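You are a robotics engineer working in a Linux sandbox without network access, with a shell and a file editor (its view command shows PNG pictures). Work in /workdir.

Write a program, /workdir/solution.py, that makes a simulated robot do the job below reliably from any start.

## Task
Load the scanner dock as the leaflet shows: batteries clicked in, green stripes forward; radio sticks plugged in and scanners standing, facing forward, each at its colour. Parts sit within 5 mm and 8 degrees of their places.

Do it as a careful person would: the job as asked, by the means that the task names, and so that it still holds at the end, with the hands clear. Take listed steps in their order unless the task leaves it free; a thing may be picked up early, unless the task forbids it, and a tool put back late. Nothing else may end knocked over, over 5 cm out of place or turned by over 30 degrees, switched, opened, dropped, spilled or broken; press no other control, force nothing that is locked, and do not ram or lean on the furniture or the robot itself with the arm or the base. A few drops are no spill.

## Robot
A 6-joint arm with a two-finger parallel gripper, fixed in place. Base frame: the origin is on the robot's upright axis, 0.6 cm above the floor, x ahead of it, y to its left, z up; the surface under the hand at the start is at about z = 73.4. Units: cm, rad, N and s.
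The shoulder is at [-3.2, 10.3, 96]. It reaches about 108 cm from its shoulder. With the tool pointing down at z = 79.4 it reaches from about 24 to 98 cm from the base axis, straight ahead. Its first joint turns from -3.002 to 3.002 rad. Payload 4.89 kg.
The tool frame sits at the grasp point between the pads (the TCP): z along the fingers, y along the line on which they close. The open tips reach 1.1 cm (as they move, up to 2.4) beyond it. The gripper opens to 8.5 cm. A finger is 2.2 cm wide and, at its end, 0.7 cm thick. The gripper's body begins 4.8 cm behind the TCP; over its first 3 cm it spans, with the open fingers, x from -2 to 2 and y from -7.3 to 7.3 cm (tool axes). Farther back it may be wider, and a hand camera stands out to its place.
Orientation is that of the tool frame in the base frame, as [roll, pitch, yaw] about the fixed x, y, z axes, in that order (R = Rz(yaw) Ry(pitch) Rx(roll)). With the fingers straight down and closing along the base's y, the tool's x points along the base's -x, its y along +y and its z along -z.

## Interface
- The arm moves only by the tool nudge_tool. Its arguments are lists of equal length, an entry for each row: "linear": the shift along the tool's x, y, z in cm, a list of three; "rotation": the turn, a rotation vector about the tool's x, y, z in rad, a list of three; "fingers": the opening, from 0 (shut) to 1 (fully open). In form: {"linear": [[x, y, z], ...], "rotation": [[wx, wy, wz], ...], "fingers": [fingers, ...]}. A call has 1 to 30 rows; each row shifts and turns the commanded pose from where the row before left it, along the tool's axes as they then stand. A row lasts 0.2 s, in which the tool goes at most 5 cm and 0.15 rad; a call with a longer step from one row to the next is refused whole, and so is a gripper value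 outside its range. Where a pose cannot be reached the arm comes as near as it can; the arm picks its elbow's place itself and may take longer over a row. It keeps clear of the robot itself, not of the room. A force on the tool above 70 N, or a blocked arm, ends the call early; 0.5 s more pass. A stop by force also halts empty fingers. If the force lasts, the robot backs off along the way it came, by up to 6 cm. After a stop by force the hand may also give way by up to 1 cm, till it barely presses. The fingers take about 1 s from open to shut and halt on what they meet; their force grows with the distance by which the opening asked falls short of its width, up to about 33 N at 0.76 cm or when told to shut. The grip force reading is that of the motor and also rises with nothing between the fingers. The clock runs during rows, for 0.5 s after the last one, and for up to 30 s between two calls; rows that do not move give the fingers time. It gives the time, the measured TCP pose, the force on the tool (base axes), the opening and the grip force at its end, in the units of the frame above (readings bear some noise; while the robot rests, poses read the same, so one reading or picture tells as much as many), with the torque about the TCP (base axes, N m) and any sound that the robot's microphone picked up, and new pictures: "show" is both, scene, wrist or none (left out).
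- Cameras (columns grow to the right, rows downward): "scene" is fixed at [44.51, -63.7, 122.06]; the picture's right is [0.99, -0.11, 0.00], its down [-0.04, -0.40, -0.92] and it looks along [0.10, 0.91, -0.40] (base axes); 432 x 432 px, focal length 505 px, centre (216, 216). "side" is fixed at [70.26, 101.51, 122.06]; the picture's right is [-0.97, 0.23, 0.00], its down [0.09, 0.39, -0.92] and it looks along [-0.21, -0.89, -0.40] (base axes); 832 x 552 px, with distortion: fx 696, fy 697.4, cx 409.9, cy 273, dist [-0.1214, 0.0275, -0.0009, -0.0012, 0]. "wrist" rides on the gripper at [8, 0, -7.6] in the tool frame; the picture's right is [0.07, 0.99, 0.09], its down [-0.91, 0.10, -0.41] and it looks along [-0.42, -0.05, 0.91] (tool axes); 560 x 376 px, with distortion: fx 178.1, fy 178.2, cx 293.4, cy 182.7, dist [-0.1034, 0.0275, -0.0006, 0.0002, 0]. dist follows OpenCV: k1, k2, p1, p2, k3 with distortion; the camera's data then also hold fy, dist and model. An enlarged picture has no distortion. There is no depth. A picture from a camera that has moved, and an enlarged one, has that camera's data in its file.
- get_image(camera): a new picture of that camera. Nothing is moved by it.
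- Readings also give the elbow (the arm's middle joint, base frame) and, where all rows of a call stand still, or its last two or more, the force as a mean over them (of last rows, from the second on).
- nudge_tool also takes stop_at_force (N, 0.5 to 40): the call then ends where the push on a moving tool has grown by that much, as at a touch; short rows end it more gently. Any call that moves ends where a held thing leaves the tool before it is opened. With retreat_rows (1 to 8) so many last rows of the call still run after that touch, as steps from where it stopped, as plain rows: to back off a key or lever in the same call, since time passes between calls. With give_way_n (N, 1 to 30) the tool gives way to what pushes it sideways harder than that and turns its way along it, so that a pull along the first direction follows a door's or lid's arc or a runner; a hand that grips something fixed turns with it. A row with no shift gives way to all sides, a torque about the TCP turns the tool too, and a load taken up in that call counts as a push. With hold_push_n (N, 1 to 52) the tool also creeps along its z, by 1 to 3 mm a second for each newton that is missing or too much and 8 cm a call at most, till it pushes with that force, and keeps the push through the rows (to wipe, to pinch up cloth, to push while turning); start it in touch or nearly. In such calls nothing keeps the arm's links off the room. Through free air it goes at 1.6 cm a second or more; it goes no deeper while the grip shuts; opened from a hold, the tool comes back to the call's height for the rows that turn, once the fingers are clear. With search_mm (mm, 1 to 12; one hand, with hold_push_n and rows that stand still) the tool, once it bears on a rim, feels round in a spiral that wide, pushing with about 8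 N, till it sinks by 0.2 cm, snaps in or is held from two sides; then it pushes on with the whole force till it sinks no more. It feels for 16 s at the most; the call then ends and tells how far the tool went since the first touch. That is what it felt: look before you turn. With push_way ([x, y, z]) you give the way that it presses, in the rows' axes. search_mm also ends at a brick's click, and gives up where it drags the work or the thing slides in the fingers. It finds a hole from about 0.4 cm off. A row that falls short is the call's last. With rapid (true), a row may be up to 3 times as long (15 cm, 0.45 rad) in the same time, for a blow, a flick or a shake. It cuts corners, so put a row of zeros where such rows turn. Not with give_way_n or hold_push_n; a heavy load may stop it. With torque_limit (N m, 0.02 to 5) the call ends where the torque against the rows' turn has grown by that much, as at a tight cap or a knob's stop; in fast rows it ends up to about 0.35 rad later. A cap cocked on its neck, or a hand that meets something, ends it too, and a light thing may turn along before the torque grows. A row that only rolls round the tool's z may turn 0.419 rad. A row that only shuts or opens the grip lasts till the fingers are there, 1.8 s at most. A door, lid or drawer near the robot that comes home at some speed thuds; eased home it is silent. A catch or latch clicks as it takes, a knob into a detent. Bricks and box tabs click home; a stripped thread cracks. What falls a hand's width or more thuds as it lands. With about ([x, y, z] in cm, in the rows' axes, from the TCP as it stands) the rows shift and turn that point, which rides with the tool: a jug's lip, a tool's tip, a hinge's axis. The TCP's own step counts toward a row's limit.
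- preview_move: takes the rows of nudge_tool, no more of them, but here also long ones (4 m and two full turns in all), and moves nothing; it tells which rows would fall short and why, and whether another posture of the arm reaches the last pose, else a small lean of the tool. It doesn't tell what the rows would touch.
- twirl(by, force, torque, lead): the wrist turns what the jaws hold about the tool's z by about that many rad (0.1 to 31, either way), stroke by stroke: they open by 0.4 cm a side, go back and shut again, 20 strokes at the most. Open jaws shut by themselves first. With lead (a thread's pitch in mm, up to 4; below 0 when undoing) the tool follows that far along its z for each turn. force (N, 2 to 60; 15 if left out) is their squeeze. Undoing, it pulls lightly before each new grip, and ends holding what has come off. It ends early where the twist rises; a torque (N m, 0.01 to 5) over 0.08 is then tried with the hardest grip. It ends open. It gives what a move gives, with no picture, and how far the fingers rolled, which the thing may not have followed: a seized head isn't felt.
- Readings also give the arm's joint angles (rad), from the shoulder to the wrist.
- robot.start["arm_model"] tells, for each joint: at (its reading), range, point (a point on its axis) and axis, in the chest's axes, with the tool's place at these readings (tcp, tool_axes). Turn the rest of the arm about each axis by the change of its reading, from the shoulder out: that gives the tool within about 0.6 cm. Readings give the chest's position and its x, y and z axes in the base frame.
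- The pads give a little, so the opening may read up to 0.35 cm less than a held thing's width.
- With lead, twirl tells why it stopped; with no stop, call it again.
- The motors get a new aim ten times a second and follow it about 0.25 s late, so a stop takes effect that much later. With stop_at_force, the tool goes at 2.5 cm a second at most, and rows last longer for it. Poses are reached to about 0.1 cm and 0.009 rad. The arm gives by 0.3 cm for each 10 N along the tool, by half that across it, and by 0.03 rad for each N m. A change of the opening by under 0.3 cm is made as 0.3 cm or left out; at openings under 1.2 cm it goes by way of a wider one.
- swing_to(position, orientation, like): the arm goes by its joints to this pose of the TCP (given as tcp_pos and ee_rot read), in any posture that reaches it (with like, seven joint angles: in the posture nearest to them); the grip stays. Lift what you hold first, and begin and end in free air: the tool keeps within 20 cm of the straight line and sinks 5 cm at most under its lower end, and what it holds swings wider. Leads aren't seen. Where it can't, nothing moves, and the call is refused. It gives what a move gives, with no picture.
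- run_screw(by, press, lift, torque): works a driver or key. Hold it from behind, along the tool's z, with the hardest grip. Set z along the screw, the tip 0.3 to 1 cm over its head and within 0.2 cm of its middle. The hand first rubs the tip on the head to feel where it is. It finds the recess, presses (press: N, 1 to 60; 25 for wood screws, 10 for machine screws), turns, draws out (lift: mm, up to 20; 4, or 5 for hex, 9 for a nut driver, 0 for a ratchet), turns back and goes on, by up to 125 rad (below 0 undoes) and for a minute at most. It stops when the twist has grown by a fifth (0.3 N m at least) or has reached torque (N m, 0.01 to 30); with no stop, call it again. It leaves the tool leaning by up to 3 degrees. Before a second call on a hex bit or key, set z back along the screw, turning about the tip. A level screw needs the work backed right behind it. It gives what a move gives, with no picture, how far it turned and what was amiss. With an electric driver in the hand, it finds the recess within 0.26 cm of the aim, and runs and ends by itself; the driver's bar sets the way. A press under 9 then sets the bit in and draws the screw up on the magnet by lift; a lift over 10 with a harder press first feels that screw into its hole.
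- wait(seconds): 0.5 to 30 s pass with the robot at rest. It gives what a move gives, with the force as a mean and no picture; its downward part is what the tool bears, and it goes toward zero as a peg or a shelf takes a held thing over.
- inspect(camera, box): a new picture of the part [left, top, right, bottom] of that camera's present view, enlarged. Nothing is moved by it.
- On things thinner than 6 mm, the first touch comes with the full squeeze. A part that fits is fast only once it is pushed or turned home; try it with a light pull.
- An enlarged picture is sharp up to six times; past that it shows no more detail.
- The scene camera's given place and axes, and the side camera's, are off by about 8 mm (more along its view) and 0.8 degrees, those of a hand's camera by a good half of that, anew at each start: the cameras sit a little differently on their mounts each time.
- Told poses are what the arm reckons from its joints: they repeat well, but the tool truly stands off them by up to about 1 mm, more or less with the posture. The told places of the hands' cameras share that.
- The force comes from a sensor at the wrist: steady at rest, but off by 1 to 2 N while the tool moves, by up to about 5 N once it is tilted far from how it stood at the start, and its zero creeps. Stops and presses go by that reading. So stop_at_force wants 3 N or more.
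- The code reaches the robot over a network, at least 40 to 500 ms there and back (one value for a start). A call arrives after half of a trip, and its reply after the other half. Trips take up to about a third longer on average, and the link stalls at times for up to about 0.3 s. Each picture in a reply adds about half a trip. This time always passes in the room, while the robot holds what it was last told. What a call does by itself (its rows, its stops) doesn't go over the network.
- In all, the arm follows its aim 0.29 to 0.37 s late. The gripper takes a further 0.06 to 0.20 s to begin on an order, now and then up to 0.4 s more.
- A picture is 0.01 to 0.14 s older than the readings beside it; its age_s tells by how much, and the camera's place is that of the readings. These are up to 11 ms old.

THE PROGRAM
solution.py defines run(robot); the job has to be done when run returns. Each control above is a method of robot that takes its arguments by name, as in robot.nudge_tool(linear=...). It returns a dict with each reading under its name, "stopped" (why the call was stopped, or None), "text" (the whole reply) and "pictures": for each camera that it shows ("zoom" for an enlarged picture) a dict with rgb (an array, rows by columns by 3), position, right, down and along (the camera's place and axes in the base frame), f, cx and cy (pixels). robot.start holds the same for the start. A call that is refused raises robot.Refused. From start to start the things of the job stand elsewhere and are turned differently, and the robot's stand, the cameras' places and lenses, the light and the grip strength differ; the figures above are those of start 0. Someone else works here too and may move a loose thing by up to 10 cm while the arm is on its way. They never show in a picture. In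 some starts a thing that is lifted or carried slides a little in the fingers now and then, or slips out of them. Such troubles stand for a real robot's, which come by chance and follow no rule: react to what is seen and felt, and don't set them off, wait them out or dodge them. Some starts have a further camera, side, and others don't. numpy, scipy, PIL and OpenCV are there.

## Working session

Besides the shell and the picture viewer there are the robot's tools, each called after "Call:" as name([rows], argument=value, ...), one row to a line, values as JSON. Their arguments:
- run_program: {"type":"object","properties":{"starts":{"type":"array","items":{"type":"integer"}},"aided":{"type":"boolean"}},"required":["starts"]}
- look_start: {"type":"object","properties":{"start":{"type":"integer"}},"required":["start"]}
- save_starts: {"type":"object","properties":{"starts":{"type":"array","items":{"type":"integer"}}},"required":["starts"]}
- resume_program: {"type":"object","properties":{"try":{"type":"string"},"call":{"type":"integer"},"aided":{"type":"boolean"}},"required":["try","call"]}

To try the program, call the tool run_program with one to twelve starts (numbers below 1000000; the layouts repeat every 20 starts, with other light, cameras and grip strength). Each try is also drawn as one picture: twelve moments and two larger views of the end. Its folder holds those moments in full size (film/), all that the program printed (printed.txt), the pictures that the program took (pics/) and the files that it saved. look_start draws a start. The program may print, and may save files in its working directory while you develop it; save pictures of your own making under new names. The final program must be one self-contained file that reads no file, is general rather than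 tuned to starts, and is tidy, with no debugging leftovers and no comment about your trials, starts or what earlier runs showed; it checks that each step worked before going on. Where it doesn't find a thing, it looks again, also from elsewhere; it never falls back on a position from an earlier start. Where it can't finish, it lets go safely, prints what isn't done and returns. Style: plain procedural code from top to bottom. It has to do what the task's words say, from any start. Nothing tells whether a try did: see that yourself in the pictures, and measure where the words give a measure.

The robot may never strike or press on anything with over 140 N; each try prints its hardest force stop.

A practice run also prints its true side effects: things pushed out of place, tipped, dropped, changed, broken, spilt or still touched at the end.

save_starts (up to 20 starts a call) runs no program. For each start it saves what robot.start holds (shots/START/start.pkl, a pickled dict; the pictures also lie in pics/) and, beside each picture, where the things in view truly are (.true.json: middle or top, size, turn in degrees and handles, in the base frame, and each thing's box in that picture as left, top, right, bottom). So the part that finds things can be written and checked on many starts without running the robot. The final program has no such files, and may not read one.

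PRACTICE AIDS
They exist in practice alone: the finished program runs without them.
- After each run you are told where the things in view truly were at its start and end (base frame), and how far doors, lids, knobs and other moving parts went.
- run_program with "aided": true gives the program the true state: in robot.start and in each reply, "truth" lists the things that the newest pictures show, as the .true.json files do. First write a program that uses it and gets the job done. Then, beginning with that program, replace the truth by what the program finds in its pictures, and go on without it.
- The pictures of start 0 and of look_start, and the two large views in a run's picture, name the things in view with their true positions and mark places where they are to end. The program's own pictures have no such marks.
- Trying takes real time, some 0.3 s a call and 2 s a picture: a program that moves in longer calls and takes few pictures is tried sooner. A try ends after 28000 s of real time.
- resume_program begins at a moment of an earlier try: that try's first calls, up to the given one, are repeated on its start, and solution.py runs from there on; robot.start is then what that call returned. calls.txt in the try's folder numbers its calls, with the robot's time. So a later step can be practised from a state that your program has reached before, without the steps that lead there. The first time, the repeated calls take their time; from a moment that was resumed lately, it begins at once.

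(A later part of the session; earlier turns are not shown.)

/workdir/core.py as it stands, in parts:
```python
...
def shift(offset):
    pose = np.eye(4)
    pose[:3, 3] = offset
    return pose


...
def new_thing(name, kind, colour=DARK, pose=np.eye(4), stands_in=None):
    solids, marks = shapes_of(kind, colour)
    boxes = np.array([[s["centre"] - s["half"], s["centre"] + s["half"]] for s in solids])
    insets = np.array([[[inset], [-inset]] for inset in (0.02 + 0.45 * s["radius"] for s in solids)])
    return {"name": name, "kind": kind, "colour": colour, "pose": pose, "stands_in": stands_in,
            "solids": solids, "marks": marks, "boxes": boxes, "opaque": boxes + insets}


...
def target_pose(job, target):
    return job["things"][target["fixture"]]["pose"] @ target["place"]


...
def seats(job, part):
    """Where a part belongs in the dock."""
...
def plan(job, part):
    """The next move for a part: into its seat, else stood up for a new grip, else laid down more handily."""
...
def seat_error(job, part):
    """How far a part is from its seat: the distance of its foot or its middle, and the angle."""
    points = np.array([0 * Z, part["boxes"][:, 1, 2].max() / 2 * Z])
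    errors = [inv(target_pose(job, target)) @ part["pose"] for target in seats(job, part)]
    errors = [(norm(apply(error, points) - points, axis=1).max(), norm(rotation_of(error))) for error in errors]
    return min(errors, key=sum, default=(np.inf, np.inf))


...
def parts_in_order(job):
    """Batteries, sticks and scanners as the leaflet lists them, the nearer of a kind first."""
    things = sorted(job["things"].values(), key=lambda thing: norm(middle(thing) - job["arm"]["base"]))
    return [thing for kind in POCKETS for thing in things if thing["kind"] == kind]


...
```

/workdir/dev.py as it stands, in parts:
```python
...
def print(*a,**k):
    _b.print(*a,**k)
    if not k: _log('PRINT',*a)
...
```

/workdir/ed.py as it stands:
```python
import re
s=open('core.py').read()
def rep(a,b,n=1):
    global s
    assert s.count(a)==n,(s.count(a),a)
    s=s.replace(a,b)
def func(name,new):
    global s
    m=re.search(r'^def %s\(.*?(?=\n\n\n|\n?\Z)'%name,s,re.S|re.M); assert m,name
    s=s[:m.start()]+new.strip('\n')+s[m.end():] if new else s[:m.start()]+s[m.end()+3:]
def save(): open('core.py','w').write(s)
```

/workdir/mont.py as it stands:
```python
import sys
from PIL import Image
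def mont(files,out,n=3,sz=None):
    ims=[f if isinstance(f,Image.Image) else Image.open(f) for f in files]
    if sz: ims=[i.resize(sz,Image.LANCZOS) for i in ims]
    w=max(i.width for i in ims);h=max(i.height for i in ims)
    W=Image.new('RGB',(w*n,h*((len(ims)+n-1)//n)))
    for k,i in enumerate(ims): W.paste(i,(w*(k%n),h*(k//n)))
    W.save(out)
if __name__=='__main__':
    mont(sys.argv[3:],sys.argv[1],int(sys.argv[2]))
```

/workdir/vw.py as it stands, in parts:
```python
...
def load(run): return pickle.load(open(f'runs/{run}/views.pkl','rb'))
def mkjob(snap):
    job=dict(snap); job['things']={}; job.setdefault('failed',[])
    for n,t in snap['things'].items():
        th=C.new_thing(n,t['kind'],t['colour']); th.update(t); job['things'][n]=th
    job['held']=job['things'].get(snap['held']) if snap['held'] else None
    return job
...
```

Call:
run_program(starts=[60,61,62,63,64,65,66,67,68,69], aided=true)

```text
start 60: the program ran to its end; ended at 491 s after 292 calls; force stops 0; side effects: none; picture: runs/029_start60/film.png
truly, at the start (base frame, cm): scanner dock middle [66.6, 19.4, 77.2], turned 99.0 degrees; yellow stocktake scanner middle [63.1, 44.9, 82.4], turned -94.0 degrees; blue stocktake scanner middle [63.9, 54.5, 82.4], turned -94.0 degrees; scanner battery middle [63.5, -6.0, 77.8], turned 94.0 degrees; scanner battery middle [63.9, -11.4, 77.8], turned -86.0 degrees; scanner battery middle [64.3, -16.8, 77.8], turned 94.0 degrees; yellow radio stick middle [58.1, -15.3, 76.9], turned 94.0 degrees; blue radio stick middle [57.6, -8.4, 76.9], turned 94.0 degrees; battery holder middle [60.9, -11.6, 75.2], turned -86.0 degrees; duster middle [41.0, -50.9, 75.9], its own corners [[39.5, -53.0, 74.1], [50.3, -58.4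, 74.1], [41.2, -35.8, 74.4], [25.4, -50.5, 74.3]], 37% lying open
truly, at the end (base frame, cm): scanner dock middle [66.6, 19.4, 77.2], turned 99.0 degrees; yellow stocktake scanner middle [68.5, 7.1, 85.0], turned 99.0 degrees; blue stocktake scanner middle [64.6, 31.6, 85.0], turned 99.0 degrees; scanner battery middle [64.3, 13.6, 80.4], turned 99.0 degrees; scanner battery middle [62.6, 24.2, 80.4], turned 99.0 degrees; scanner battery middle [63.5, 18.9, 80.4], turned 99.0 degrees; yellow radio stick middle [71.0, 14.5, 78.6], turned -171.0 degrees; blue radio stick middle [69.3, 25.4, 78.6], turned -172.0 degrees; scanner dock leaflet middle [88.3, 26.4, 87.1], turned -85.0 degrees; battery holder middle [60.9, -11.6, 75.2], turned -86.0 degrees; scanner holder middle [65.5, 49.5, 75.6], turned -94.0 degrees
All parts are seated in the dock.

start 61: the program ran to its end; ended at 454 s after 281 calls; force stops 0; side effects: none; picture: runs/029_start61/film.png
truly, at the start (base frame, cm): scanner dock middle [59.8, -32.7, 76.8], turned 143.0 degrees; yellow stocktake scanner middle [85.7, -13.1, 82.1], turned -126.0 degrees; blue stocktake scanner middle [80.0, -20.8, 82.1], turned -126.0 degrees; scanner battery middle [46.3, -54.8, 77.4], turned 20.0 degrees; scanner battery middle [41.2, -56.7, 77.4], turned -160.0 degrees; scanner battery middle [36.1, -58.5, 77.4], turned 20.0 degrees; yellow radio stick middle [35.8, -52.2, 76.6], turned 22.0 degrees; blue radio stick middle [42.4, -49.8, 76.6], turned 20.0 degrees; battery holder middle [40.2, -53.9, 74.8], turned -160.0 degrees
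truly, at the end (base frame, cm): scanner dock middle [59.8, -32.7, 76.8], turned 143.0 degrees; yellow stocktake scanner middle [69.6, -40.2, 84.7], turned 143.0 degrees; blue stocktake scanner middle [49.8, -25.4, 84.7], turned 143.0 degrees; scanner battery middle [53.5, -32.1, 80.0], turned 143.0 degrees; scanner battery middle [57.8, -35.3, 80.0], turned 143.0 degrees; scanner battery middle [62.2, -38.5, 80.0], turned 143.0 degrees; yellow radio stick middle [66.3, -33.1, 78.3], turned 53.0 degrees; blue radio stick middle [57.5, -26.6, 78.3], turned -127.0 degrees; battery holder middle [40.2, -53.9, 74.8], turned -160.0 degrees; scanner dock leaflet middle [80.4, -53.5, 86.8], turned -145.0 degrees; scanner holder middle [84.5, -18.1, 75.2], turned -126.0 degrees
All parts are seated in the dock.

start 62: the program ran to its end; ended at 434 s after 270 calls; force stops 0; side effects: none; picture: runs/029_start62/film.png
truly, at the start (base frame, cm): scanner dock middle [71.4, -26.6, 77.0], turned -124.0 degrees; yellow stocktake scanner middle [88.4, 0.3, 82.2], turned -119.0 degrees; blue stocktake scanner middle [83.7, -8.1, 82.2], turned -119.0 degrees; scanner battery middle [56.3, -45.9, 77.6], turned 64.0 degrees; scanner battery middle [53.9, -50.7, 77.6], turned -116.0 degrees; scanner battery middle [51.6, -55.6, 77.6], turned 64.0 degrees; yellow radio stick middle [50.0, -45.0, 76.7], turned -113.0 degrees; blue radio stick middle [47.0, -51.3, 76.7], turned -116.0 degrees
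truly, at the end (base frame, cm): scanner dock middle [71.4, -26.6, 77.0], turned -124.0 degrees; yellow stocktake scanner middle [78.5, -16.4, 84.8], turned -124.0 degrees; blue stocktake scanner middle [64.7, -37.0, 84.8], turned -124.0 degrees; scanner battery middle [77.0, -23.9, 80.2], turned -123.0 degrees; scanner battery middle [71.1, -32.9, 80.2], turned -124.0 degrees; scanner battery middle [74.0, -28.4, 80.2], turned -123.0 degrees; yellow radio stick middle [71.5, -20.1, 78.4], turned -33.0 degrees; blue radio stick middle [65.4, -29.2, 78.4], turned -34.0 degrees; scanner dock leaflet middle [94.4, -37.6, 86.9], turned -131.0 degrees; battery holder middle [51.3, -49.4, 75.0], turned -116.0 degrees; scanner holder middle [87.9, -4.9, 75.4], turned -119.0 degrees
All parts are seated in the dock.

start 63: the program ran to its end; ended at 421 s after 261 calls; force stops 0; side effects: none; picture: runs/029_start63/film.png
truly, at the start (base frame, cm): scanner dock middle [69.3, 12.9, 76.3], turned -78.0 degrees; yellow stocktake scanner middle [72.3, 38.6, 81.6], turned -97.0 degrees; blue stocktake scanner middle [73.5, 48.1, 81.6], turned -97.0 degrees; scanner battery middle [71.5, -12.1, 76.9], turned 101.0 degrees; scanner battery middle [72.2, -17.4, 76.9], turned -83.0 degrees; scanner battery middle [72.9, -22.8, 76.9], turned 97.0 degrees; yellow radio stick middle [66.7, -21.7, 76.1], turned 97.0 degrees; blue radio stick middle [65.8, -14.7, 76.1], turned 97.0 degrees; battery holder middle [69.2, -17.8, 74.3], turned -83.0 degrees
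truly, at the end (base frame, cm): scanner dock middle [69.3, 12.9, 76.3], turned -78.0 degrees; yellow stocktake scanner middle [66.8, 25.0, 84.2], turned -78.0 degrees; blue stocktake scanner middle [72.1, 0.9, 84.2], turned -77.0 degrees; scanner battery middle [71.3, 18.9, 79.5], turned -78.0 degrees; scanner battery middle [73.6, 8.3, 79.5], turned -78.0 degrees; scanner battery middle [72.4, 13.6, 79.5], turned -78.0 degrees; yellow radio stick middle [64.6, 17.5, 77.8], turned -168.0 degrees; blue radio stick middle [67.0, 6.8, 77.8], turned -168.0 degrees; scanner dock leaflet middle [93.1, 1.9, 86.3], turned -89.0 degrees; battery holder middle [69.2, -17.8, 74.3], turned -83.0 degrees
All parts are seated in the dock.

start 64: the program ran to its end; ended at 401 s after 269 calls; force stops 0; side effects: none; picture: runs/029_start64/film.png
truly, at the start (base frame, cm): scanner dock middle [70.2, -30.0, 76.8], turned -140.0 degrees; yellow stocktake scanner middle [89.4, -11.2, 82.1], turned -92.0 degrees; blue stocktake scanner middle [89.8, -1.6, 82.1], turned -92.0 degrees; scanner battery middle [54.0, -51.3, 77.4], turned 42.0 degrees; scanner battery middle [50.1, -54.9, 77.4], turned -138.0 degrees; scanner battery middle [46.1, -58.5, 77.4], turned 42.0 degrees; yellow radio stick middle [48.6, -48.1, 76.6], turned 44.0 degrees; blue radio stick middle [43.4, -52.8, 76.6], turned 43.0 degrees; battery holder middle [48.0, -52.7, 74.8], turned -138.0 degrees
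truly, at the end (base frame, cm): scanner dock middle [70.2, -30.0, 76.8], turned -140.0 degrees; yellow stocktake scanner middle [79.8, -22.0, 84.7], turned -140.0 degrees; blue stocktake scanner middle [60.8, -38.2, 84.7], turned -139.0 degrees; scanner battery middle [76.4, -28.9, 80.0], turned -139.0 degrees; scanner battery middle [68.2, -35.9, 80.0], turned -140.0 degrees; scanner battery middle [72.3, -32.4, 80.0], turned -139.0 degrees; yellow radio stick middle [72.1, -23.7, 78.3], turned 131.0 degrees; blue radio stick middle [63.7, -30.8, 78.3], turned 130.0 degrees; scanner dock leaflet middle [84.8, -48.8, 86.8], turned -134.0 degrees; battery holder middle [48.0, -52.7, 74.8], turned -138.0 degrees
All parts are seated in the dock.

start 65: the program ran to its end; ended at 483 s after 301 calls; force stops 0; side effects: none; picture: runs/029_start65/film.png
truly, at the start (base frame, cm): scanner dock middle [60.1, 35.7, 76.4], turned -97.0 degrees; yellow stocktake scanner middle [60.1, 68.8, 81.6], turned -89.0 degrees; blue stocktake scanner middle [60.3, 59.2, 81.6], turned -89.0 degrees; scanner battery middle [64.4, 13.3, 77.0], turned 95.0 degrees; scanner battery middle [64.9, 7.9, 77.0], turned -82.0 degrees; scanner battery middle [65.4, 2.5, 77.0], turned 95.0 degrees; yellow radio stick middle [59.2, 3.8, 76.1], turned 100.0 degrees; blue radio stick middle [58.6, 10.8, 76.1], turned 95.0 degrees; battery holder middle [61.9, 7.6, 74.4], turned -85.0 degrees; duster middle [48.3, -38.5, 75.1], its own corners [[47.2, -40.9, 73.3], [58.6, -44.5, 73.3], [46.0, -23.6, 73.6], [32.9, -40.6, 73.5]], 37% lying open
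truly, at the end (base frame, cm): scanner dock middle [60.1, 35.7, 76.4], turned -97.0 degrees; yellow stocktake scanner middle [61.8, 48.1, 84.2], turned -97.0 degrees; blue stocktake scanner middle [58.7, 23.5, 84.2], turned -97.0 degrees; scanner battery middle [62.5, 30.0, 79.6], turned -97.0 degrees; scanner battery middle [63.9, 40.7, 79.6], turned -97.0 degrees; scanner battery middle [63.2, 35.3, 79.6], turned -98.0 degrees; yellow radio stick middle [57.2, 41.7, 77.8], turned 173.0 degrees; blue radio stick middle [55.8, 30.7, 77.8], turned 173.0 degrees; battery holder middle [61.9, 7.6, 74.4], turned -85.0 degrees; scanner dock leaflet middle [83.3, 43.2, 86.3], turned -88.0 degrees; scanner holder middle [62.2, 64.0, 74.8], turned -89.0 degrees
All parts are seated in the dock.

start 66: the program ran to its end; ended at 405 s after 267 calls; force stops 0; side effects: none; picture: runs/029_start66/film.png
truly, at the start (base frame, cm): scanner dock middle [65.0, -35.6, 78.2], turned 34.0 degrees; yellow stocktake scanner middle [84.2, -21.3, 83.5], turned -114.0 degrees; blue stocktake scanner middle [88.1, -12.5, 83.5], turned -114.0 degrees; scanner battery middle [47.5, -57.8, 78.8], turned 49.0 degrees; scanner battery middle [44.0, -61.8, 78.8], turned -131.0 degrees; scanner battery middle [40.4, -65.9, 78.8], turned 49.0 degrees; yellow radio stick middle [37.1, -60.5, 78.0], turned 49.0 degrees; blue radio stick middle [41.7, -55.3, 78.0], turned 49.0 degrees
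truly, at the end (base frame, cm): scanner dock middle [65.0, -35.6, 78.2], turned 34.0 degrees; yellow stocktake scanner middle [54.7, -42.4, 86.1], turned 35.0 degrees; blue stocktake scanner middle [75.1, -28.4, 86.1], turned 34.0 degrees; scanner battery middle [58.7, -36.0, 81.4], turned 35.0 degrees; scanner battery middle [67.6, -29.9, 81.4], turned 35.0 degrees; scanner battery middle [63.2, -32.9, 81.5], turned 34.0 degrees; yellow radio stick middle [62.5, -41.7, 79.7], turned 124.0 degrees; blue radio stick middle [71.5, -35.5, 79.7], turned 124.0 degrees; scanner dock leaflet middle [83.1, -53.9, 88.2], turned -135.0 degrees; scanner holder middle [88.0, -17.7, 76.6], turned -114.0 degrees; battery holder middle [41.7, -59.9, 76.2], turned -131.0 degrees
All parts are seated in the dock.

start 67: the program ran to its end; ended at 377 s after 261 calls; force stops 0; side effects: none; picture: runs/029_start67/film.png
truly, at the start (base frame, cm): scanner dock middle [59.3, -35.8, 77.8], turned -141.0 degrees; yellow stocktake scanner middle [90.3, -13.8, 83.0], turned -157.0 degrees; blue stocktake scanner middle [81.4, -17.5, 83.0], turned -157.0 degrees; scanner battery middle [41.1, -54.7, 78.4], turned -144.0 degrees; scanner battery middle [36.9, -58.0, 78.4], turned -143.0 degrees; scanner battery middle [32.7, -61.4, 78.4], turned 39.0 degrees; yellow radio stick middle [35.9, -51.2, 77.5], turned -141.0 degrees; blue radio stick middle [30.4, -55.5, 77.5], turned -141.0 degrees; duster middle [-5.8, -73.0, 76.5], its own corners [[-8.3, -73.5, 74.7], [-4.3, -84.8, 74.7], [4.8, -62.1, 75.0], [-16.7, -61.9, 75.0]], 37% lying open; battery holder middle [35.0, -55.7, 75.8], turned -141.0 degrees
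truly, at the end (base frame, cm): scanner dock middle [59.3, -35.8, 77.8], turned -141.0 degrees; yellow stocktake scanner middle [69.0, -28.0, 85.6], turned -141.0 degrees; blue stocktake scanner middle [49.9, -43.7, 85.6], turned -141.0 degrees; scanner battery middle [57.1, -41.7, 81.0], turned -140.0 degrees; scanner battery middle [61.3, -38.2, 81.0], turned -141.0 degrees; scanner battery middle [65.5, -34.8, 81.0], turned -141.0 degrees; yellow radio stick middle [61.3, -29.5, 79.2], turned -51.0 degrees; blue radio stick middle [52.8, -36.5, 79.2], turned -51.0 degrees; scanner dock leaflet middle [70.8, -57.2, 87.7], turned -140.0 degrees; battery holder middle [35.0, -55.6, 75.8], turned -141.0 degrees
All parts are seated in the dock.

start 68: the program ran to its end; ended at 421 s after 260 calls; force stops 0; side effects: none; picture: runs/029_start68/film.png
truly, at the start (base frame, cm): scanner dock middle [72.7, -33.3, 78.1], turned -126.0 degrees; yellow stocktake scanner middle [93.1, -1.9, 83.3], turned -129.0 degrees; blue stocktake scanner middle [87.1, -9.4, 83.3], turned -129.0 degrees; scanner battery middle [58.7, -54.2, 78.7], turned 37.0 degrees; scanner battery middle [54.4, -57.5, 78.7], turned -143.0 degrees; scanner battery middle [50.1, -60.7, 78.7], turned 36.0 degrees; yellow radio stick middle [53.6, -50.6, 77.8], turned 32.0 degrees; blue radio stick middle [48.0, -54.8, 77.8], turned -147.0 degrees
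truly, at the end (base frame, cm): scanner dock middle [72.7, -33.3, 78.1], turned -126.0 degrees; yellow stocktake scanner middle [80.2, -23.4, 85.9], turned -127.0 degrees; blue stocktake scanner middle [65.5, -43.3, 85.9], turned -126.0 degrees; scanner battery middle [75.3, -35.2, 81.3], turned -127.0 degrees; scanner battery middle [72.1, -39.5, 81.3], turned -126.0 degrees; scanner battery middle [78.5, -30.8, 81.3], turned -126.0 degrees; yellow radio stick middle [73.1, -26.7, 79.6], turned 144.0 degrees; blue radio stick middle [66.6, -35.6, 79.6], turned -36.0 degrees; scanner dock leaflet middle [88.8, -50.4, 88.1], turned -131.0 degrees; battery holder middle [52.6, -55.0, 76.1], turned -143.0 degrees
All parts are seated in the dock.

start 69: the program ran to its end; ended at 509 s after 295 calls; force stops 0; side effects: none; picture: runs/029_start69/film.png
truly, at the start (base frame, cm): scanner dock middle [76.1, -34.5, 77.0], turned -125.0 degrees; yellow stocktake scanner middle [100.5, -6.7, 82.2], turned -145.0 degrees; blue stocktake scanner middle [92.6, -12.3, 82.2], turned -145.0 degrees; scanner battery middle [59.6, -52.9, 77.6], turned 56.0 degrees; scanner battery middle [56.6, -57.4, 77.6], turned -124.0 degrees; scanner battery middle [53.5, -61.8, 77.6], turned 56.0 degrees; yellow radio stick middle [49.6, -56.9, 76.7], turned 59.0 degrees; blue radio stick middle [53.6, -51.1, 76.7], turned -121.0 degrees
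truly, at the end (base frame, cm): scanner dock middle [76.1, -34.5, 77.0], turned -125.0 degrees; yellow stocktake scanner middle [83.2, -24.5, 84.8], turned -125.0 degrees; blue stocktake scanner middle [69.2, -44.8, 84.8], turned -125.0 degrees; scanner battery middle [81.8, -32.0, 80.2], turned -124.0 degrees; scanner battery middle [75.6, -40.8, 80.2], turned -125.0 degrees; scanner battery middle [78.7, -36.3, 80.2], turned -124.0 degrees; yellow radio stick middle [76.3, -28.0, 78.4], turned 145.0 degrees; blue radio stick middle [70.0, -37.0, 78.4], turned -35.0 degrees; scanner dock leaflet middle [95.1, -50.0, 86.9], turned -141.0 degrees; battery holder middle [54.1, -55.7, 75.0], turned -124.0 degrees
All parts are seated in the dock.
```

```bash
cd /workdir && python summ.py 029 | grep -v stick | cut -c1-170; cat > chk12.py <<'EOF'
# plans on all layouts with the stand shifted
from vw import *
import glob,time
from multiprocessing import Pool
def do(run):
    P=load(run); k=[i for i in range(len(P)) if P[i][1].get('leaflet')]; out=[]
    for d in ((6,0),(4,-4),(4,4),(-6,0),(-4,4),(-4,-4)):
        job=mkjob(P[k[0]][1]); S=C.shift((*d,0))
        for t in job['things'].values(): t['pose']=S@t['pose']; t['opaque']=C.new_thing('',t['kind'])['opaque']
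        job['leaflet']=(job['leaflet'][0]+(*d,0),job['leaflet'][1]); r=[]
        for p in C.parts_in_order(job):
            if p['kind']!='scanner': continue
            p['front_known']=True
            try:
                g,w,o,t=C.plan(job,p); direct=t['fixture']=='dock' and C.norm(t['place']-C.seats(job,p)[0]['place'])<0.01
                r.append('%s%d%s'%('H' if w>5 else 'g',round(np.degrees(np.arccos(min(1,-g[2,2])))),'' if direct else 'x'))
            except LookupError: r.append('NONE')
            p['pose']=C.target_pose(job,C.seats(job,p)[0])
        out.append(','.join(r))
    return run,out
if __name__=='__main__':
    seen={}
    for f in sorted(glob.glob('runs/0[12]*/views.pkl')):
        run=f.split('/')[1]
        if int(run[:3])>=17 and run[:3]!='028': seen[int(run.split('start')[1])%20]=run
    for r in Pool(2).imap(do,[seen[k] for k in sorted(seen)]): print(*r,flush=True)
EOF
OMP_NUM_THREADS=1 timeout 560 python chk12.py
```

```text
== runs/029_start60
 239.1 examine battery 3 True True pic38 sup[0.65, '..', 0.78] [63.72 18.9  80.4 ] yaw 98.8 tilt 6.3 ERR [0.32 0.   0.  ] yaw -0.2 truetilt 0 seat 0.66 0.110
 255.9       rows {} [63.24, 18.86, 88.06] [-0.1, 0.5, -0.8] 1.99 ['heard: pop'] [-0.14  0.47] h=5.08
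 490.1 PRINT All parts are seated in the dock.
== runs/029_start61
 405.6 examine blue scanner True True pic65 sup[0.76] [ 49.81 -25.41  84.52] yaw 142.8 tilt 0.4 ERR [ 0.01 -0.01 -0.18] yaw -0.2 truetilt 0 seat 0.06 0.009
 453.6 PRINT All parts are seated in the dock.
== runs/029_start62
 433.4 PRINT All parts are seated in the dock.
== runs/029_start63
 420.5 PRINT All parts are seated in the dock.
== runs/029_start64
 401.2 PRINT All parts are seated in the dock.
== runs/029_start65
battery 3  199.2    grip pic32 sup[0.95] [ 0.   -0.    5.77] [-0.  0.] [59.26 35.83 85.42] yaw -97.6 tilt 0.4 ERR [-0.04 -0.07  0.32] yaw 0.4 truetilt 0
 483.1 PRINT All parts are seated in the dock.
== runs/029_start66
 404.8 PRINT All parts are seated in the dock.
== runs/029_start67
 324.6 examine blue scanner True True pic60 sup[0.8] [ 49.7  -43.65  85.57] yaw -141.3 tilt 0.4 ERR [-0.2   0.05 -0.03] yaw -0.3 truetilt 0 seat 0.09 0.012
 376.4 PRINT All parts are seated in the dock.
== runs/029_start68
 420.9 PRINT All parts are seated in the dock.
== runs/029_start69
 117.7 examine battery 1 True True pic18 sup[0.64, '..', 0.76] [ 81.62 -31.88  80.19] yaw -124.0 tilt 3.6 ERR [-0.18  0.12 -0.01] yaw -0.0 truetilt 1 seat 0.33 0.064
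 232.2 examine battery 3 True True pic34 sup[0.75, 0.78] [ 78.5  -36.3   80.48] yaw -124.6 tilt 1.5 ERR [-0.2   0.1   0.28] yaw 0.4 truetilt 0 seat 0.39 0.027
 247.2       rows {} [78.52, -36.46, 88.38] [0.1, 0.2, -0.5] 2.0 ['heard: pop'] [ 0.06 -0.02] h=5.47
 509.2 PRINT All parts are seated in the dock.
029_start60 ['H0,H0', 'H0,H0', 'H0,H0', 'H0,H0', 'H0,H0', 'H0,H0']
029_start61 ['H0,H0', 'H0,H0', 'H0,H0', 'H0,H0', 'H0,H0', 'H0,H0']
029_start62 ['H0,H0', 'H0,H0', 'H0,H0', 'H0,H0', 'H0,H0', 'H0,H0']
029_start63 ['H0,H0', 'H0,H0', 'H0,H0', 'H0,H0', 'H0,H0', 'H0,H0']
029_start64 ['H15,H15', 'H0,H15', 'H0,H0', 'H0,H0', 'H0,H0', 'H0,H0']
029_start65 ['H0,H15', 'H0,H0', 'H0,H15', 'H0,H0', 'H0,H0', 'H0,H0']
029_start66 ['g60,H15', 'g60,H0', 'g60,H0', 'g60,H0', 'g60,H0', 'g60,H0']
029_start67 ['H0,H15', 'H0,H15', 'H0,H15', 'H0,H0', 'H0,H0', 'H0,H0']
029_start68 ['H0,H15', 'H0,H15', 'H0,H15', 'H0,H0', 'H0,H0', 'H0,H0']
029_start69 ['H15,g45', 'H15,g45', 'H15,g45', 'H0,H15', 'H0,H15', 'H0,H15']
023_start10 ['H0,H30', 'H0,H15', 'H0,H30', 'H0,H0', 'H0,H15', 'H0,H0']
024_start11 ['H0,H15', 'H0,H15', 'H0,H0', 'H0,H0', 'H0,H0', 'H0,H0']
024_start12 ['H0,H0', 'H0,H0', 'H0,H0', 'H0,H0', 'H0,H0', 'H0,H0']
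026_start13 ['H0,H15', 'H0,H0', 'H0,H0', 'H0,H0', 'H0,H0', 'H0,H0']
027_start14 ['H30,NONE', 'H15,H30', 'H15,H30', 'H0,H15', 'H0,H15', 'H0,H15']
027_start15 ['g60,NONE', 'H15,H30x', 'H15,g45', 'H0,H15', 'H0,H15', 'H0,H15']
024_start16 ['H0,H0', 'H0,H0', 'H0,H15', 'H0,H0', 'H0,H0', 'H0,H0']
026_start17 ['H0,H15', 'H0,H15', 'H0,H15', 'H0,H0', 'H0,H0', 'H0,H0']
026_start18 ['H0,H30', 'H0,H15', 'H15,H30', 'H0,H0', 'H0,H15', 'H0,H0']
026_start19 ['H0,g45', 'H0,H30', 'H0,H30', 'H0,H0', 'H0,H0', 'H0,H0']
```

```bash
cd /workdir && cat > e3.py <<'EOF'
from ed import rep,func,save
func('is_seated','''
def is_seated(job, part):
    """Whether the part is seen in its seat. A battery or stick must have clicked, which is surer than any view."""
    distance, angle = seat_error(job, part)
    if part["kind"] == "scanner":
        return distance < 0.45 and angle < np.radians(7)
    return part["clicked"] and part["front_known"] and distance < 0.9 and angle < np.radians(12)
''')
rep('''            "solids": solids, "marks": marks, "boxes": boxes, "opaque": boxes + insets}''','''            "solids": solids, "marks": marks, "boxes": boxes, "opaque": boxes + insets, "clicked": False}''')
save()
EOF
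python e3.py; ls shots | head -50 | tr '\n' ' '; ls shots/2 shots/2/pics
```

```text
0 1 10 11 12 13 14 15 16 17 18 19 2 24 3 35 4 5 55 6 7 8 9 shots/2:
pics
start.pkl

shots/2/pics:
000_scene.json
000_scene.png
000_scene.true.json
000_side.json
000_side.png
000_side.true.json
000_wrist.json
000_wrist.png
000_wrist.true.json
```

Call:
save_starts(starts=[1014,1034,1054,1074,1094,1015,1035,1055,1075,1095,1009,1029,1049,1069,1002,1022,1042,1062,1019,1039])

```text
shots/1014: start.pkl, pics/000_scene.true.json, pics/000_wrist.true.json, pics/000_side.true.json
shots/1034: start.pkl, pics/000_scene.true.json, pics/000_wrist.true.json, pics/000_side.true.json
shots/1054: start.pkl, pics/000_scene.true.json, pics/000_wrist.true.json, pics/000_side.true.json
shots/1074: start.pkl, pics/000_scene.true.json, pics/000_wrist.true.json, pics/000_side.true.json
shots/1094: start.pkl, pics/000_scene.true.json, pics/000_wrist.true.json, pics/000_side.true.json
shots/1015: start.pkl, pics/000_scene.true.json, pics/000_wrist.true.json, pics/000_side.true.json
shots/1035: start.pkl, pics/000_scene.true.json, pics/000_wrist.true.json, pics/000_side.true.json
shots/1055: start.pkl, pics/000_scene.true.json, pics/000_wrist.true.json, pics/000_side.true.json
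shots/1075: start.pkl, pics/000_scene.true.json, pics/000_wrist.true.json, pics/000_side.true.json
shots/1095: start.pkl, pics/000_scene.true.json, pics/000_wrist.true.json, pics/000_side.true.json
shots/1009: start.pkl, pics/000_scene.true.json, pics/000_wrist.true.json, pics/000_side.true.json
shots/1029: start.pkl, pics/000_scene.true.json, pics/000_wrist.true.json, pics/000_side.true.json
shots/1049: start.pkl, pics/000_scene.true.json, pics/000_wrist.true.json, pics/000_side.true.json
shots/1069: start.pkl, pics/000_scene.true.json, pics/000_wrist.true.json, pics/000_side.true.json
shots/1002: start.pkl, pics/000_scene.true.json, pics/000_wrist.true.json, pics/000_side.true.json
shots/1022: start.pkl, pics/000_scene.true.json, pics/000_wrist.true.json, pics/000_side.true.json
shots/1042: start.pkl, pics/000_scene.true.json, pics/000_wrist.true.json, pics/000_side.true.json
shots/1062: start.pkl, pics/000_scene.true.json, pics/000_wrist.true.json, pics/000_side.true.json
shots/1019: start.pkl, pics/000_scene.true.json, pics/000_wrist.true.json, pics/000_side.true.json
shots/1039: start.pkl, pics/000_scene.true.json, pics/000_wrist.true.json, pics/000_side.true.json
```

```bash
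cd /workdir && python - <<'EOF'
import json,glob,collections
R=collections.defaultdict(list)
for d in glob.glob('shots/*'):
    n=int(d.split('/')[1])
    for f in glob.glob(d+'/pics/*.true.json'):
        j=json.load(open(f)); j=j if isinstance(j,list) else j.get('things',j)
        t=[t for t in j if t['name']=='scanner dock']
        if t: R[n%20].append((n,[round(x,1) for x in t[0]['centre'][:2]])); break
for k in (2,9,14,15,19): print(k,sorted(R[k]))
EOF
```

```text
2 [(2, [71.4, -26.6]), (1002, [74.8, -23.0]), (1022, [71.4, -26.6]), (1042, [71.4, -26.6]), (1062, [71.4, -26.6])]
9 [(9, [76.1, -34.5]), (1009, [76.1, -34.5]), (1029, [76.1, -34.5]), (1049, [76.1, -34.5]), (1069, [76.1, -34.5])]
14 [(14, [78.1, -26.8]), (1014, [78.1, -26.8]), (1034, [78.1, -26.8]), (1054, [78.1, -26.8]), (1074, [78.1, -26.8]), (1094, [78.1, -26.8])]
15 [(15, [77.1, -25.7]), (35, [77.1, -25.7]), (55, [77.1, -25.7]), (1015, [77.1, -25.7]), (1035, [77.1, -25.7]), (1055, [77.1, -25.7]), (1075, [77.1, -25.7]), (1095, [77.1, -25.7])]
19 [(19, [69.3, -25.6]), (1019, [69.3, -25.6]), (1039, [69.3, -25.6])]
```

```bash
cd /workdir && cat core.py dev.py > solution.py
```

```text
(no output)
```

Call:
run_program(starts=[70,71,72,73,74,75,76,77,78,79], aided=true)

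```text
start 70: the program ran to its end; ended at 389 s after 278 calls; force stops 0; side effects: none; picture: runs/031_start70/film.png
truly, at the start (base frame, cm): scanner dock middle [62.7, 30.3, 77.9], turned -107.0 degrees; yellow stocktake scanner middle [63.4, 69.3, 83.2], turned -95.0 degrees; blue stocktake scanner middle [62.6, 59.7, 83.2], turned -95.0 degrees; scanner battery middle [61.5, 5.8, 78.5], turned 100.0 degrees; scanner battery middle [62.5, 0.5, 78.5], turned -80.0 degrees; scanner battery middle [63.4, -4.8, 78.5], turned -82.0 degrees; yellow radio stick middle [55.9, 2.8, 77.7], turned -76.0 degrees; blue radio stick middle [57.2, -4.0, 77.7], turned 105.0 degrees; battery holder middle [59.5, -0.1, 75.9], turned -80.0 degrees; scanner dock leaflet middle [87.0, 23.9, 87.9], turned -85.0 degrees
truly, at the end (base frame, cm): scanner dock middle [62.7, 30.3, 77.9], turned -107.0 degrees; yellow stocktake scanner middle [66.4, 42.2, 85.8], turned -107.0 degrees; blue stocktake scanner middle [59.3, 18.4, 85.8], turned -107.0 degrees; scanner battery middle [67.3, 34.6, 81.2], turned -107.0 degrees; scanner battery middle [65.7, 29.4, 81.1], turned -107.0 degrees; scanner battery middle [64.2, 24.2, 81.1], turned -107.0 degrees; yellow radio stick middle [60.8, 36.6, 79.4], turned -17.0 degrees; blue radio stick middle [57.7, 26.1, 79.4], turned 163.0 degrees; scanner dock leaflet middle [87.0, 23.9, 87.9], turned -85.0 degrees; battery holder middle [59.5, -0.1, 75.9], turned -80.0 degrees
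All parts are seated in the dock.

start 71: the program ran to its end; ended at 445 s after 281 calls; force stops 0; side effects: none; picture: runs/031_start71/film.png
truly, at the start (base frame, cm): scanner dock middle [65.2, -43.6, 76.4], turned -123.0 degrees; yellow stocktake scanner middle [88.9, -21.0, 81.6], turned -138.0 degrees; blue stocktake scanner middle [81.7, -27.3, 81.6], turned -138.0 degrees; scanner battery middle [46.0, -60.7, 77.0], turned 54.0 degrees; scanner battery middle [42.8, -65.0, 77.0], turned 56.0 degrees; scanner battery middle [39.6, -69.4, 77.0], turned 54.0 degrees; yellow radio stick middle [35.9, -64.3, 76.1], turned 54.0 degrees; blue radio stick middle [40.0, -58.6, 76.1], turned 54.0 degrees
truly, at the end (base frame, cm): scanner dock middle [65.2, -43.6, 76.4], turned -123.0 degrees; yellow stocktake scanner middle [72.1, -33.2, 84.2], turned -123.0 degrees; blue stocktake scanner middle [58.5, -54.1, 84.2], turned -123.0 degrees; scanner battery middle [70.8, -40.8, 79.6], turned -123.0 degrees; scanner battery middle [67.9, -45.3, 79.6], turned -123.0 degrees; scanner battery middle [64.9, -49.9, 79.7], turned -123.0 degrees; yellow radio stick middle [65.2, -37.0, 77.8], turned 147.0 degrees; blue radio stick middle [59.2, -46.2, 77.8], turned 147.0 degrees; scanner dock leaflet middle [76.6, -63.6, 86.3], turned -137.0 degrees; battery holder middle [40.4, -63.3, 74.4], turned -126.0 degrees; scanner holder middle [86.7, -25.7, 74.8], turned -138.0 degrees
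battery 3: it slipped out of the fingers
All parts are seated in the dock.

start 72: the program ran to its end; ended at 479 s after 265 calls; force stops 0; side effects: none; picture: runs/031_start72/film.png
truly, at the start (base frame, cm): scanner dock middle [66.9, 11.9, 77.3], turned -91.0 degrees; yellow stocktake scanner middle [64.3, 48.2, 82.5], turned -113.0 degrees; blue stocktake scanner middle [60.6, 39.3, 82.5], turned -113.0 degrees; scanner battery middle [63.7, -10.8, 77.9], turned 91.0 degrees; scanner battery middle [63.7, -16.2, 77.9], turned -89.0 degrees; scanner battery middle [63.8, -21.6, 77.9], turned 91.0 degrees; yellow radio stick middle [57.8, -19.8, 77.0], turned 91.0 degrees; blue radio stick middle [57.7, -12.8, 77.0], turned -87.0 degrees; battery holder middle [60.7, -16.3, 75.3], turned -89.0 degrees
truly, at the end (base frame, cm): scanner dock middle [66.9, 11.9, 77.3], turned -91.0 degrees; yellow stocktake scanner middle [67.2, 24.3, 85.1], turned -91.0 degrees; blue stocktake scanner middle [66.8, -0.4, 85.1], turned -91.0 degrees; scanner battery middle [70.2, 17.3, 80.5], turned -91.0 degrees; scanner battery middle [70.0, 6.5, 80.5], turned -91.0 degrees; scanner battery middle [70.1, 11.9, 80.5], turned -91.0 degrees; yellow radio stick middle [63.4, 17.5, 78.7], turned 179.0 degrees; blue radio stick middle [63.2, 6.5, 78.7], turned -1.0 degrees; scanner dock leaflet middle [87.9, 16.8, 87.2], turned -96.0 degrees; battery holder middle [60.7, -16.3, 75.3], turned -89.0 degrees; scanner holder middle [64.3, 43.0, 75.7], turned -113.0 degrees
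All parts are seated in the dock.

start 73: the program ran to its end; ended at 386 s after 258 calls; force stops 0; side effects: none; picture: runs/031_start73/film.png
truly, at the start (base frame, cm): scanner dock middle [69.4, -19.3, 76.9], turned -134.0 degrees; yellow stocktake scanner middle [88.6, 8.4, 82.1], turned -114.0 degrees; blue stocktake scanner middle [84.7, -0.4, 82.1], turned -114.0 degrees; scanner battery middle [55.0, -41.4, 77.5], turned 48.0 degrees; scanner battery middle [51.4, -45.5, 77.5], turned -132.0 degrees; scanner battery middle [47.9, -49.5, 77.5], turned 48.0 degrees; yellow radio stick middle [44.6, -44.1, 76.6], turned -135.0 degrees; blue radio stick middle [49.3, -38.9, 76.6], turned 48.0 degrees; scanner holder middle [88.5, 3.2, 75.3], turned -114.0 degrees
truly, at the end (base frame, cm): scanner dock middle [69.4, -19.3, 76.9], turned -134.0 degrees; yellow stocktake scanner middle [78.2, -10.5, 84.7], turned -134.0 degrees; blue stocktake scanner middle [60.9, -28.4, 84.7], turned -134.0 degrees; scanner battery middle [75.5, -17.6, 80.1], turned -134.0 degrees; scanner battery middle [68.0, -25.4, 80.1], turned -134.0 degrees; scanner battery middle [71.7, -21.5, 80.1], turned -134.0 degrees; yellow radio stick middle [70.7, -12.9, 78.3], turned -44.0 degrees; blue radio stick middle [63.1, -20.8, 78.3], turned 136.0 degrees; scanner dock leaflet middle [92.3, -31.7, 86.9], turned -126.0 degrees; battery holder middle [49.2, -43.5, 74.9], turned -132.0 degrees; scanner holder middle [88.5, 3.2, 75.3], turned -114.0 degrees
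All parts are seated in the dock.

start 74: the program ran to its end; ended at 405 s after 269 calls; force stops 0; side effects: none; picture: runs/031_start74/film.png
truly, at the start (base frame, cm): scanner dock middle [78.1, -26.8, 77.6], turned -122.0 degrees; yellow stocktake scanner middle [94.9, -10.4, 82.8], turned -124.0 degrees; blue stocktake scanner middle [100.3, -2.4, 82.8], turned -125.0 degrees; scanner battery middle [62.9, -51.1, 78.2], turned 43.0 degrees; scanner battery middle [58.9, -54.7, 78.2], turned -137.0 degrees; scanner battery middle [55.0, -58.4, 78.2], turned 43.0 degrees; yellow radio stick middle [52.3, -52.7, 77.3], turned 43.0 degrees; blue radio stick middle [57.4, -47.9, 77.3], turned 43.0 degrees
truly, at the end (base frame, cm): scanner dock middle [78.1, -26.8, 77.6], turned -122.0 degrees; yellow stocktake scanner middle [84.9, -16.4, 85.4], turned -122.0 degrees; blue stocktake scanner middle [71.7, -37.4, 85.4], turned -122.0 degrees; scanner battery middle [80.8, -28.5, 80.8], turned -122.0 degrees; scanner battery middle [78.0, -33.1, 80.8], turned -122.0 degrees; scanner battery middle [83.7, -23.9, 80.8], turned -122.0 degrees; yellow radio stick middle [78.0, -20.2, 79.0], turned 148.0 degrees; blue radio stick middle [72.2, -29.5, 79.0], turned 148.0 degrees; scanner dock leaflet middle [90.8, -49.3, 87.5], turned -123.0 degrees; battery holder middle [56.9, -52.5, 75.6], turned -137.0 degrees; scanner holder middle [99.3, -7.6, 76.0], turned -124.0 degrees
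All parts are seated in the dock.

start 75: the program ran to its end; ended at 460 s after 272 calls; force stops 0; side effects: none; picture: runs/031_start75/film.png
truly, at the start (base frame, cm): scanner dock middle [77.1, -25.7, 77.2], turned 76.0 degrees; yellow stocktake scanner middle [100.6, -1.8, 82.5], turned -118.0 degrees; blue stocktake scanner middle [96.1, -10.3, 82.5], turned -119.0 degrees; scanner battery middle [66.3, -49.2, 77.8], turned 38.0 degrees; scanner battery middle [62.0, -52.5, 77.8], turned -142.0 degrees; scanner battery middle [57.7, -55.8, 77.8], turned -144.0 degrees; yellow radio stick middle [61.1, -45.6, 77.0], turned 38.0 degrees; blue radio stick middle [55.6, -49.9, 77.0], turned 38.0 degrees
truly, at the end (base frame, cm): scanner dock middle [77.1, -25.7, 77.2], turned 76.0 degrees; yellow stocktake scanner middle [74.0, -37.7, 85.1], turned 76.0 degrees; blue stocktake scanner middle [80.1, -13.8, 85.1], turned 76.0 degrees; scanner battery middle [75.4, -19.7, 80.4], turned 76.0 degrees; scanner battery middle [74.0, -25.0, 80.4], turned 76.0 degrees; scanner battery middle [72.7, -30.2, 80.4], turned 75.0 degrees; yellow radio stick middle [79.3, -32.0, 78.7], turned -14.0 degrees; blue radio stick middle [82.0, -21.3, 78.7], turned 165.0 degrees; battery holder middle [60.2, -50.2, 75.2], turned -142.0 degrees; scanner dock leaflet middle [98.5, -44.8, 87.2], turned -128.0 degrees
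All parts are seated in the dock.

start 76: the program ran to its end; ended at 439 s after 278 calls; force stops 0; side effects: none; picture: runs/031_start76/film.png
truly, at the start (base frame, cm): scanner dock middle [64.5, 23.8, 78.2], turned -127.0 degrees; yellow stocktake scanner middle [67.2, 47.0, 83.4], turned -94.0 degrees; blue stocktake scanner middle [67.8, 56.6, 83.4], turned -94.0 degrees; scanner battery middle [72.4, -3.0, 78.8], turned 98.0 degrees; scanner battery middle [73.2, -8.4, 78.8], turned -82.0 degrees; scanner battery middle [73.9, -13.7, 78.8], turned 98.0 degrees; yellow radio stick middle [67.7, -12.7, 77.9], turned -85.0 degrees; blue radio stick middle [66.8, -5.8, 77.9], turned 98.0 degrees; battery holder middle [70.2, -8.8, 76.2], turned -82.0 degrees; duster middle [55.2, -51.5, 76.9], its own corners [[54.1, -53.8, 75.1], [65.6, -57.4, 75.1], [52.9, -36.5, 75.4], [39.8, -53.7, 75.3]], 37% lying open
truly, at the end (base frame, cm): scanner dock middle [64.5, 23.8, 78.2], turned -127.0 degrees; yellow stocktake scanner middle [72.0, 33.6, 86.0], turned -127.0 degrees; blue stocktake scanner middle [57.2, 13.9, 86.0], turned -127.0 degrees; scanner battery middle [70.3, 26.2, 81.4], turned -127.0 degrees; scanner battery middle [67.1, 21.9, 81.4], turned -127.0 degrees; scanner battery middle [63.8, 17.6, 81.4], turned -127.0 degrees; yellow radio stick middle [64.9, 30.4, 79.6], turned -37.0 degrees; blue radio stick middle [58.3, 21.6, 79.6], turned 143.0 degrees; scanner dock leaflet middle [91.6, 13.6, 88.1], turned -91.0 degrees; battery holder middle [70.2, -8.8, 76.2], turned -82.0 degrees; scanner holder middle [69.5, 51.6, 76.6], turned -94.0 degrees
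All parts are seated in the dock.

start 77: the program ran to its end; ended at 418 s after 260 calls; force stops 0; side effects: none; picture: runs/031_start77/film.png
truly, at the start (base frame, cm): scanner dock middle [66.5, -44.3, 77.2], turned -134.0 degrees; yellow stocktake scanner middle [90.2, -15.3, 82.5], turned -134.0 degrees; blue stocktake scanner middle [83.4, -22.2, 82.5], turned -134.0 degrees; scanner battery middle [50.3, -60.9, 77.8], turned 31.0 degrees; scanner battery middle [45.6, -63.7, 77.8], turned -149.0 degrees; scanner battery middle [41.0, -66.5, 77.8], turned 31.0 degrees; yellow radio stick middle [45.5, -56.7, 77.0], turned -149.0 degrees; blue radio stick middle [39.5, -60.3, 77.0], turned -153.0 degrees; battery holder middle [44.1, -61.1, 75.2], turned -149.0 degrees
truly, at the end (base frame, cm): scanner dock middle [66.5, -44.3, 77.2], turned -134.0 degrees; yellow stocktake scanner middle [75.2, -35.6, 85.1], turned -134.0 degrees; blue stocktake scanner middle [58.0, -53.4, 85.1], turned -134.0 degrees; scanner battery middle [68.8, -46.6, 80.4], turned -134.0 degrees; scanner battery middle [65.1, -50.5, 80.4], turned -134.0 degrees; scanner battery middle [72.5, -42.6, 80.5], turned -134.0 degrees; yellow radio stick middle [67.7, -37.9, 78.7], turned -44.0 degrees; blue radio stick middle [60.1, -45.8, 78.7], turned -44.0 degrees; scanner dock leaflet middle [86.2, -56.6, 87.2], turned -147.0 degrees; battery holder middle [44.1, -61.1, 75.2], turned -149.0 degrees; scanner holder middle [88.3, -20.2, 75.6], turned -134.0 degrees
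All parts are seated in the dock.

start 78: the program ran to its end; ended at 381 s after 260 calls; force stops 0; side effects: none; picture: runs/031_start78/film.png
truly, at the start (base frame, cm): scanner dock middle [65.4, 25.2, 77.6], turned -88.0 degrees; yellow stocktake scanner middle [65.3, 62.4, 82.8], turned -91.0 degrees; blue stocktake scanner middle [65.1, 52.8, 82.8], turned -91.0 degrees; scanner battery middle [66.1, -0.3, 78.2], turned 85.0 degrees; scanner battery middle [65.6, -5.7, 78.2], turned -95.0 degrees; scanner battery middle [65.1, -11.0, 78.2], turned 85.0 degrees; yellow radio stick middle [59.9, -1.6, 77.3], turned 85.0 degrees; blue radio stick middle [59.3, -8.6, 77.3], turned 85.0 degrees; scanner holder middle [67.2, 57.6, 76.0], turned -91.0 degrees
truly, at the end (base frame, cm): scanner dock middle [65.4, 25.2, 77.6], turned -88.0 degrees; yellow stocktake scanner middle [65.2, 37.6, 85.4], turned -88.0 degrees; blue stocktake scanner middle [65.9, 12.8, 85.4], turned -88.0 degrees; scanner battery middle [68.4, 30.7, 80.8], turned -88.0 degrees; scanner battery middle [68.7, 19.9, 80.8], turned -88.0 degrees; scanner battery middle [68.6, 25.3, 80.8], turned -88.0 degrees; yellow radio stick middle [61.6, 30.6, 79.1], turned -178.0 degrees; blue radio stick middle [61.9, 19.6, 79.1], turned -178.0 degrees; scanner dock leaflet middle [89.4, 17.2, 87.6], turned -92.0 degrees; battery holder middle [62.6, -5.4, 75.6], turned -94.0 degrees
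All parts are seated in the dock.

start 79: the program ran to its end; ended at 451 s after 269 calls; force stops 0; side effects: none; picture: runs/031_start79/film.png
truly, at the start (base frame, cm): scanner dock middle [69.3, -25.6, 76.4], turned -45.0 degrees; yellow stocktake scanner middle [94.2, -9.2, 81.6], turned -164.0 degrees; blue stocktake scanner middle [85.0, -11.9, 81.6], turned -164.0 degrees; scanner battery middle [51.2, -51.1, 77.0], turned 50.0 degrees; scanner battery middle [47.7, -55.2, 77.0], turned -130.0 degrees; scanner battery middle [44.3, -59.4, 77.0], turned 50.0 degrees; yellow radio stick middle [45.4, -48.7, 76.1], turned -130.0 degrees; blue radio stick middle [40.9, -54.0, 76.1], turned 51.0 degrees; battery holder middle [45.4, -53.3, 74.4], turned -130.0 degrees; duster middle [6.7, -68.6, 75.1], its own corners [[4.2, -69.3, 73.4], [8.8, -80.4, 73.4], [16.6, -57.2, 73.6], [-4.9, -58.2, 73.6]], 37% lying open
truly, at the end (base frame, cm): scanner dock middle [69.3, -25.6, 76.4], turned -45.0 degrees; yellow stocktake scanner middle [60.8, -16.6, 84.2], turned -46.0 degrees; blue stocktake scanner middle [78.2, -34.3, 84.2], turned -45.0 degrees; scanner battery middle [75.4, -27.2, 79.6], turned -46.0 degrees; scanner battery middle [71.6, -23.3, 79.6], turned -46.0 degrees; scanner battery middle [67.8, -19.5, 79.6], turned -46.0 degrees; yellow radio stick middle [62.9, -24.2, 77.8], turned 44.0 degrees; blue radio stick middle [70.6, -32.0, 77.8], turned -136.0 degrees; scanner holder middle [90.2, -12.5, 74.8], turned -164.0 degrees; scanner dock leaflet middle [93.6, -43.5, 86.3], turned -137.0 degrees
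All parts are seated in the dock.
```

```bash
cd /workdir && python summ.py 031 | cut -c1-170 | grep -v "^   \(yellow\|blue\) stick |[^|]*$" ; ls runs/031_start79 runs/031_start79/film; ls runs/031_start79/pics | tail -4; head -5 runs/031_start79/calls.txt | cut -c1-200
```

```text
== runs/031_start70
   blue scanner |(-0.1,0.02)T2.64 6:1.75 |(-0.09,0.03)T-0.03
 389.0 PRINT All parts are seated in the dock.
== runs/031_start71
 181.8 PRINT battery 3: it slipped out of the fingers
 444.9 PRINT All parts are seated in the dock.
== runs/031_start72
battery 1  114.1    grip pic18 sup[0.9] [-0.11  0.    6.3 ] [ 0.2 -0. ] [66.26 17.33 85.77] yaw -90.7 tilt 0.5 ERR [0.06 0.03 0.27] yaw 0.3 truetilt 1
 478.4 PRINT All parts are seated in the dock.
== runs/031_start73
 385.4 PRINT All parts are seated in the dock.
== runs/031_start74
 404.7 PRINT All parts are seated in the dock.
== runs/031_start75
 459.4 PRINT All parts are seated in the dock.
== runs/031_start76
battery 3  218.1    grip pic35 sup[0.95] [0.09 0.   5.94] [-0.3 -0. ] [60.71 20.04 87.18] yaw -127.2 tilt 0.0 ERR [ 0.01 -0.06  0.28] yaw -0.2 truetilt 1
 438.7 PRINT All parts are seated in the dock.
== runs/031_start77
 417.5 PRINT All parts are seated in the dock.
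== runs/031_start78
 380.5 PRINT All parts are seated in the dock.
== runs/031_start79
 450.5 PRINT All parts are seated in the dock.
runs/031_start79:
calls.txt
film
film.png
out.txt
pics
printed.txt
solution.py
views.pkl

runs/031_start79/film:
00_0s.png
01_23s.png
02_50s.png
03_78s.png
04_103s.png
05_130s.png
06_153s.png
07_195s.png
08_249s.png
09_307s.png
10_384s.png
11_451s.png
307_zoom.json
307_zoom.png
311_zoom.json
311_zoom.png
1 2.6 s nudge_tool
2 4.1 s nudge_tool
3 4.2 s inspect
4 6.0 s nudge_tool
5 8.1 s nudge_tool
```

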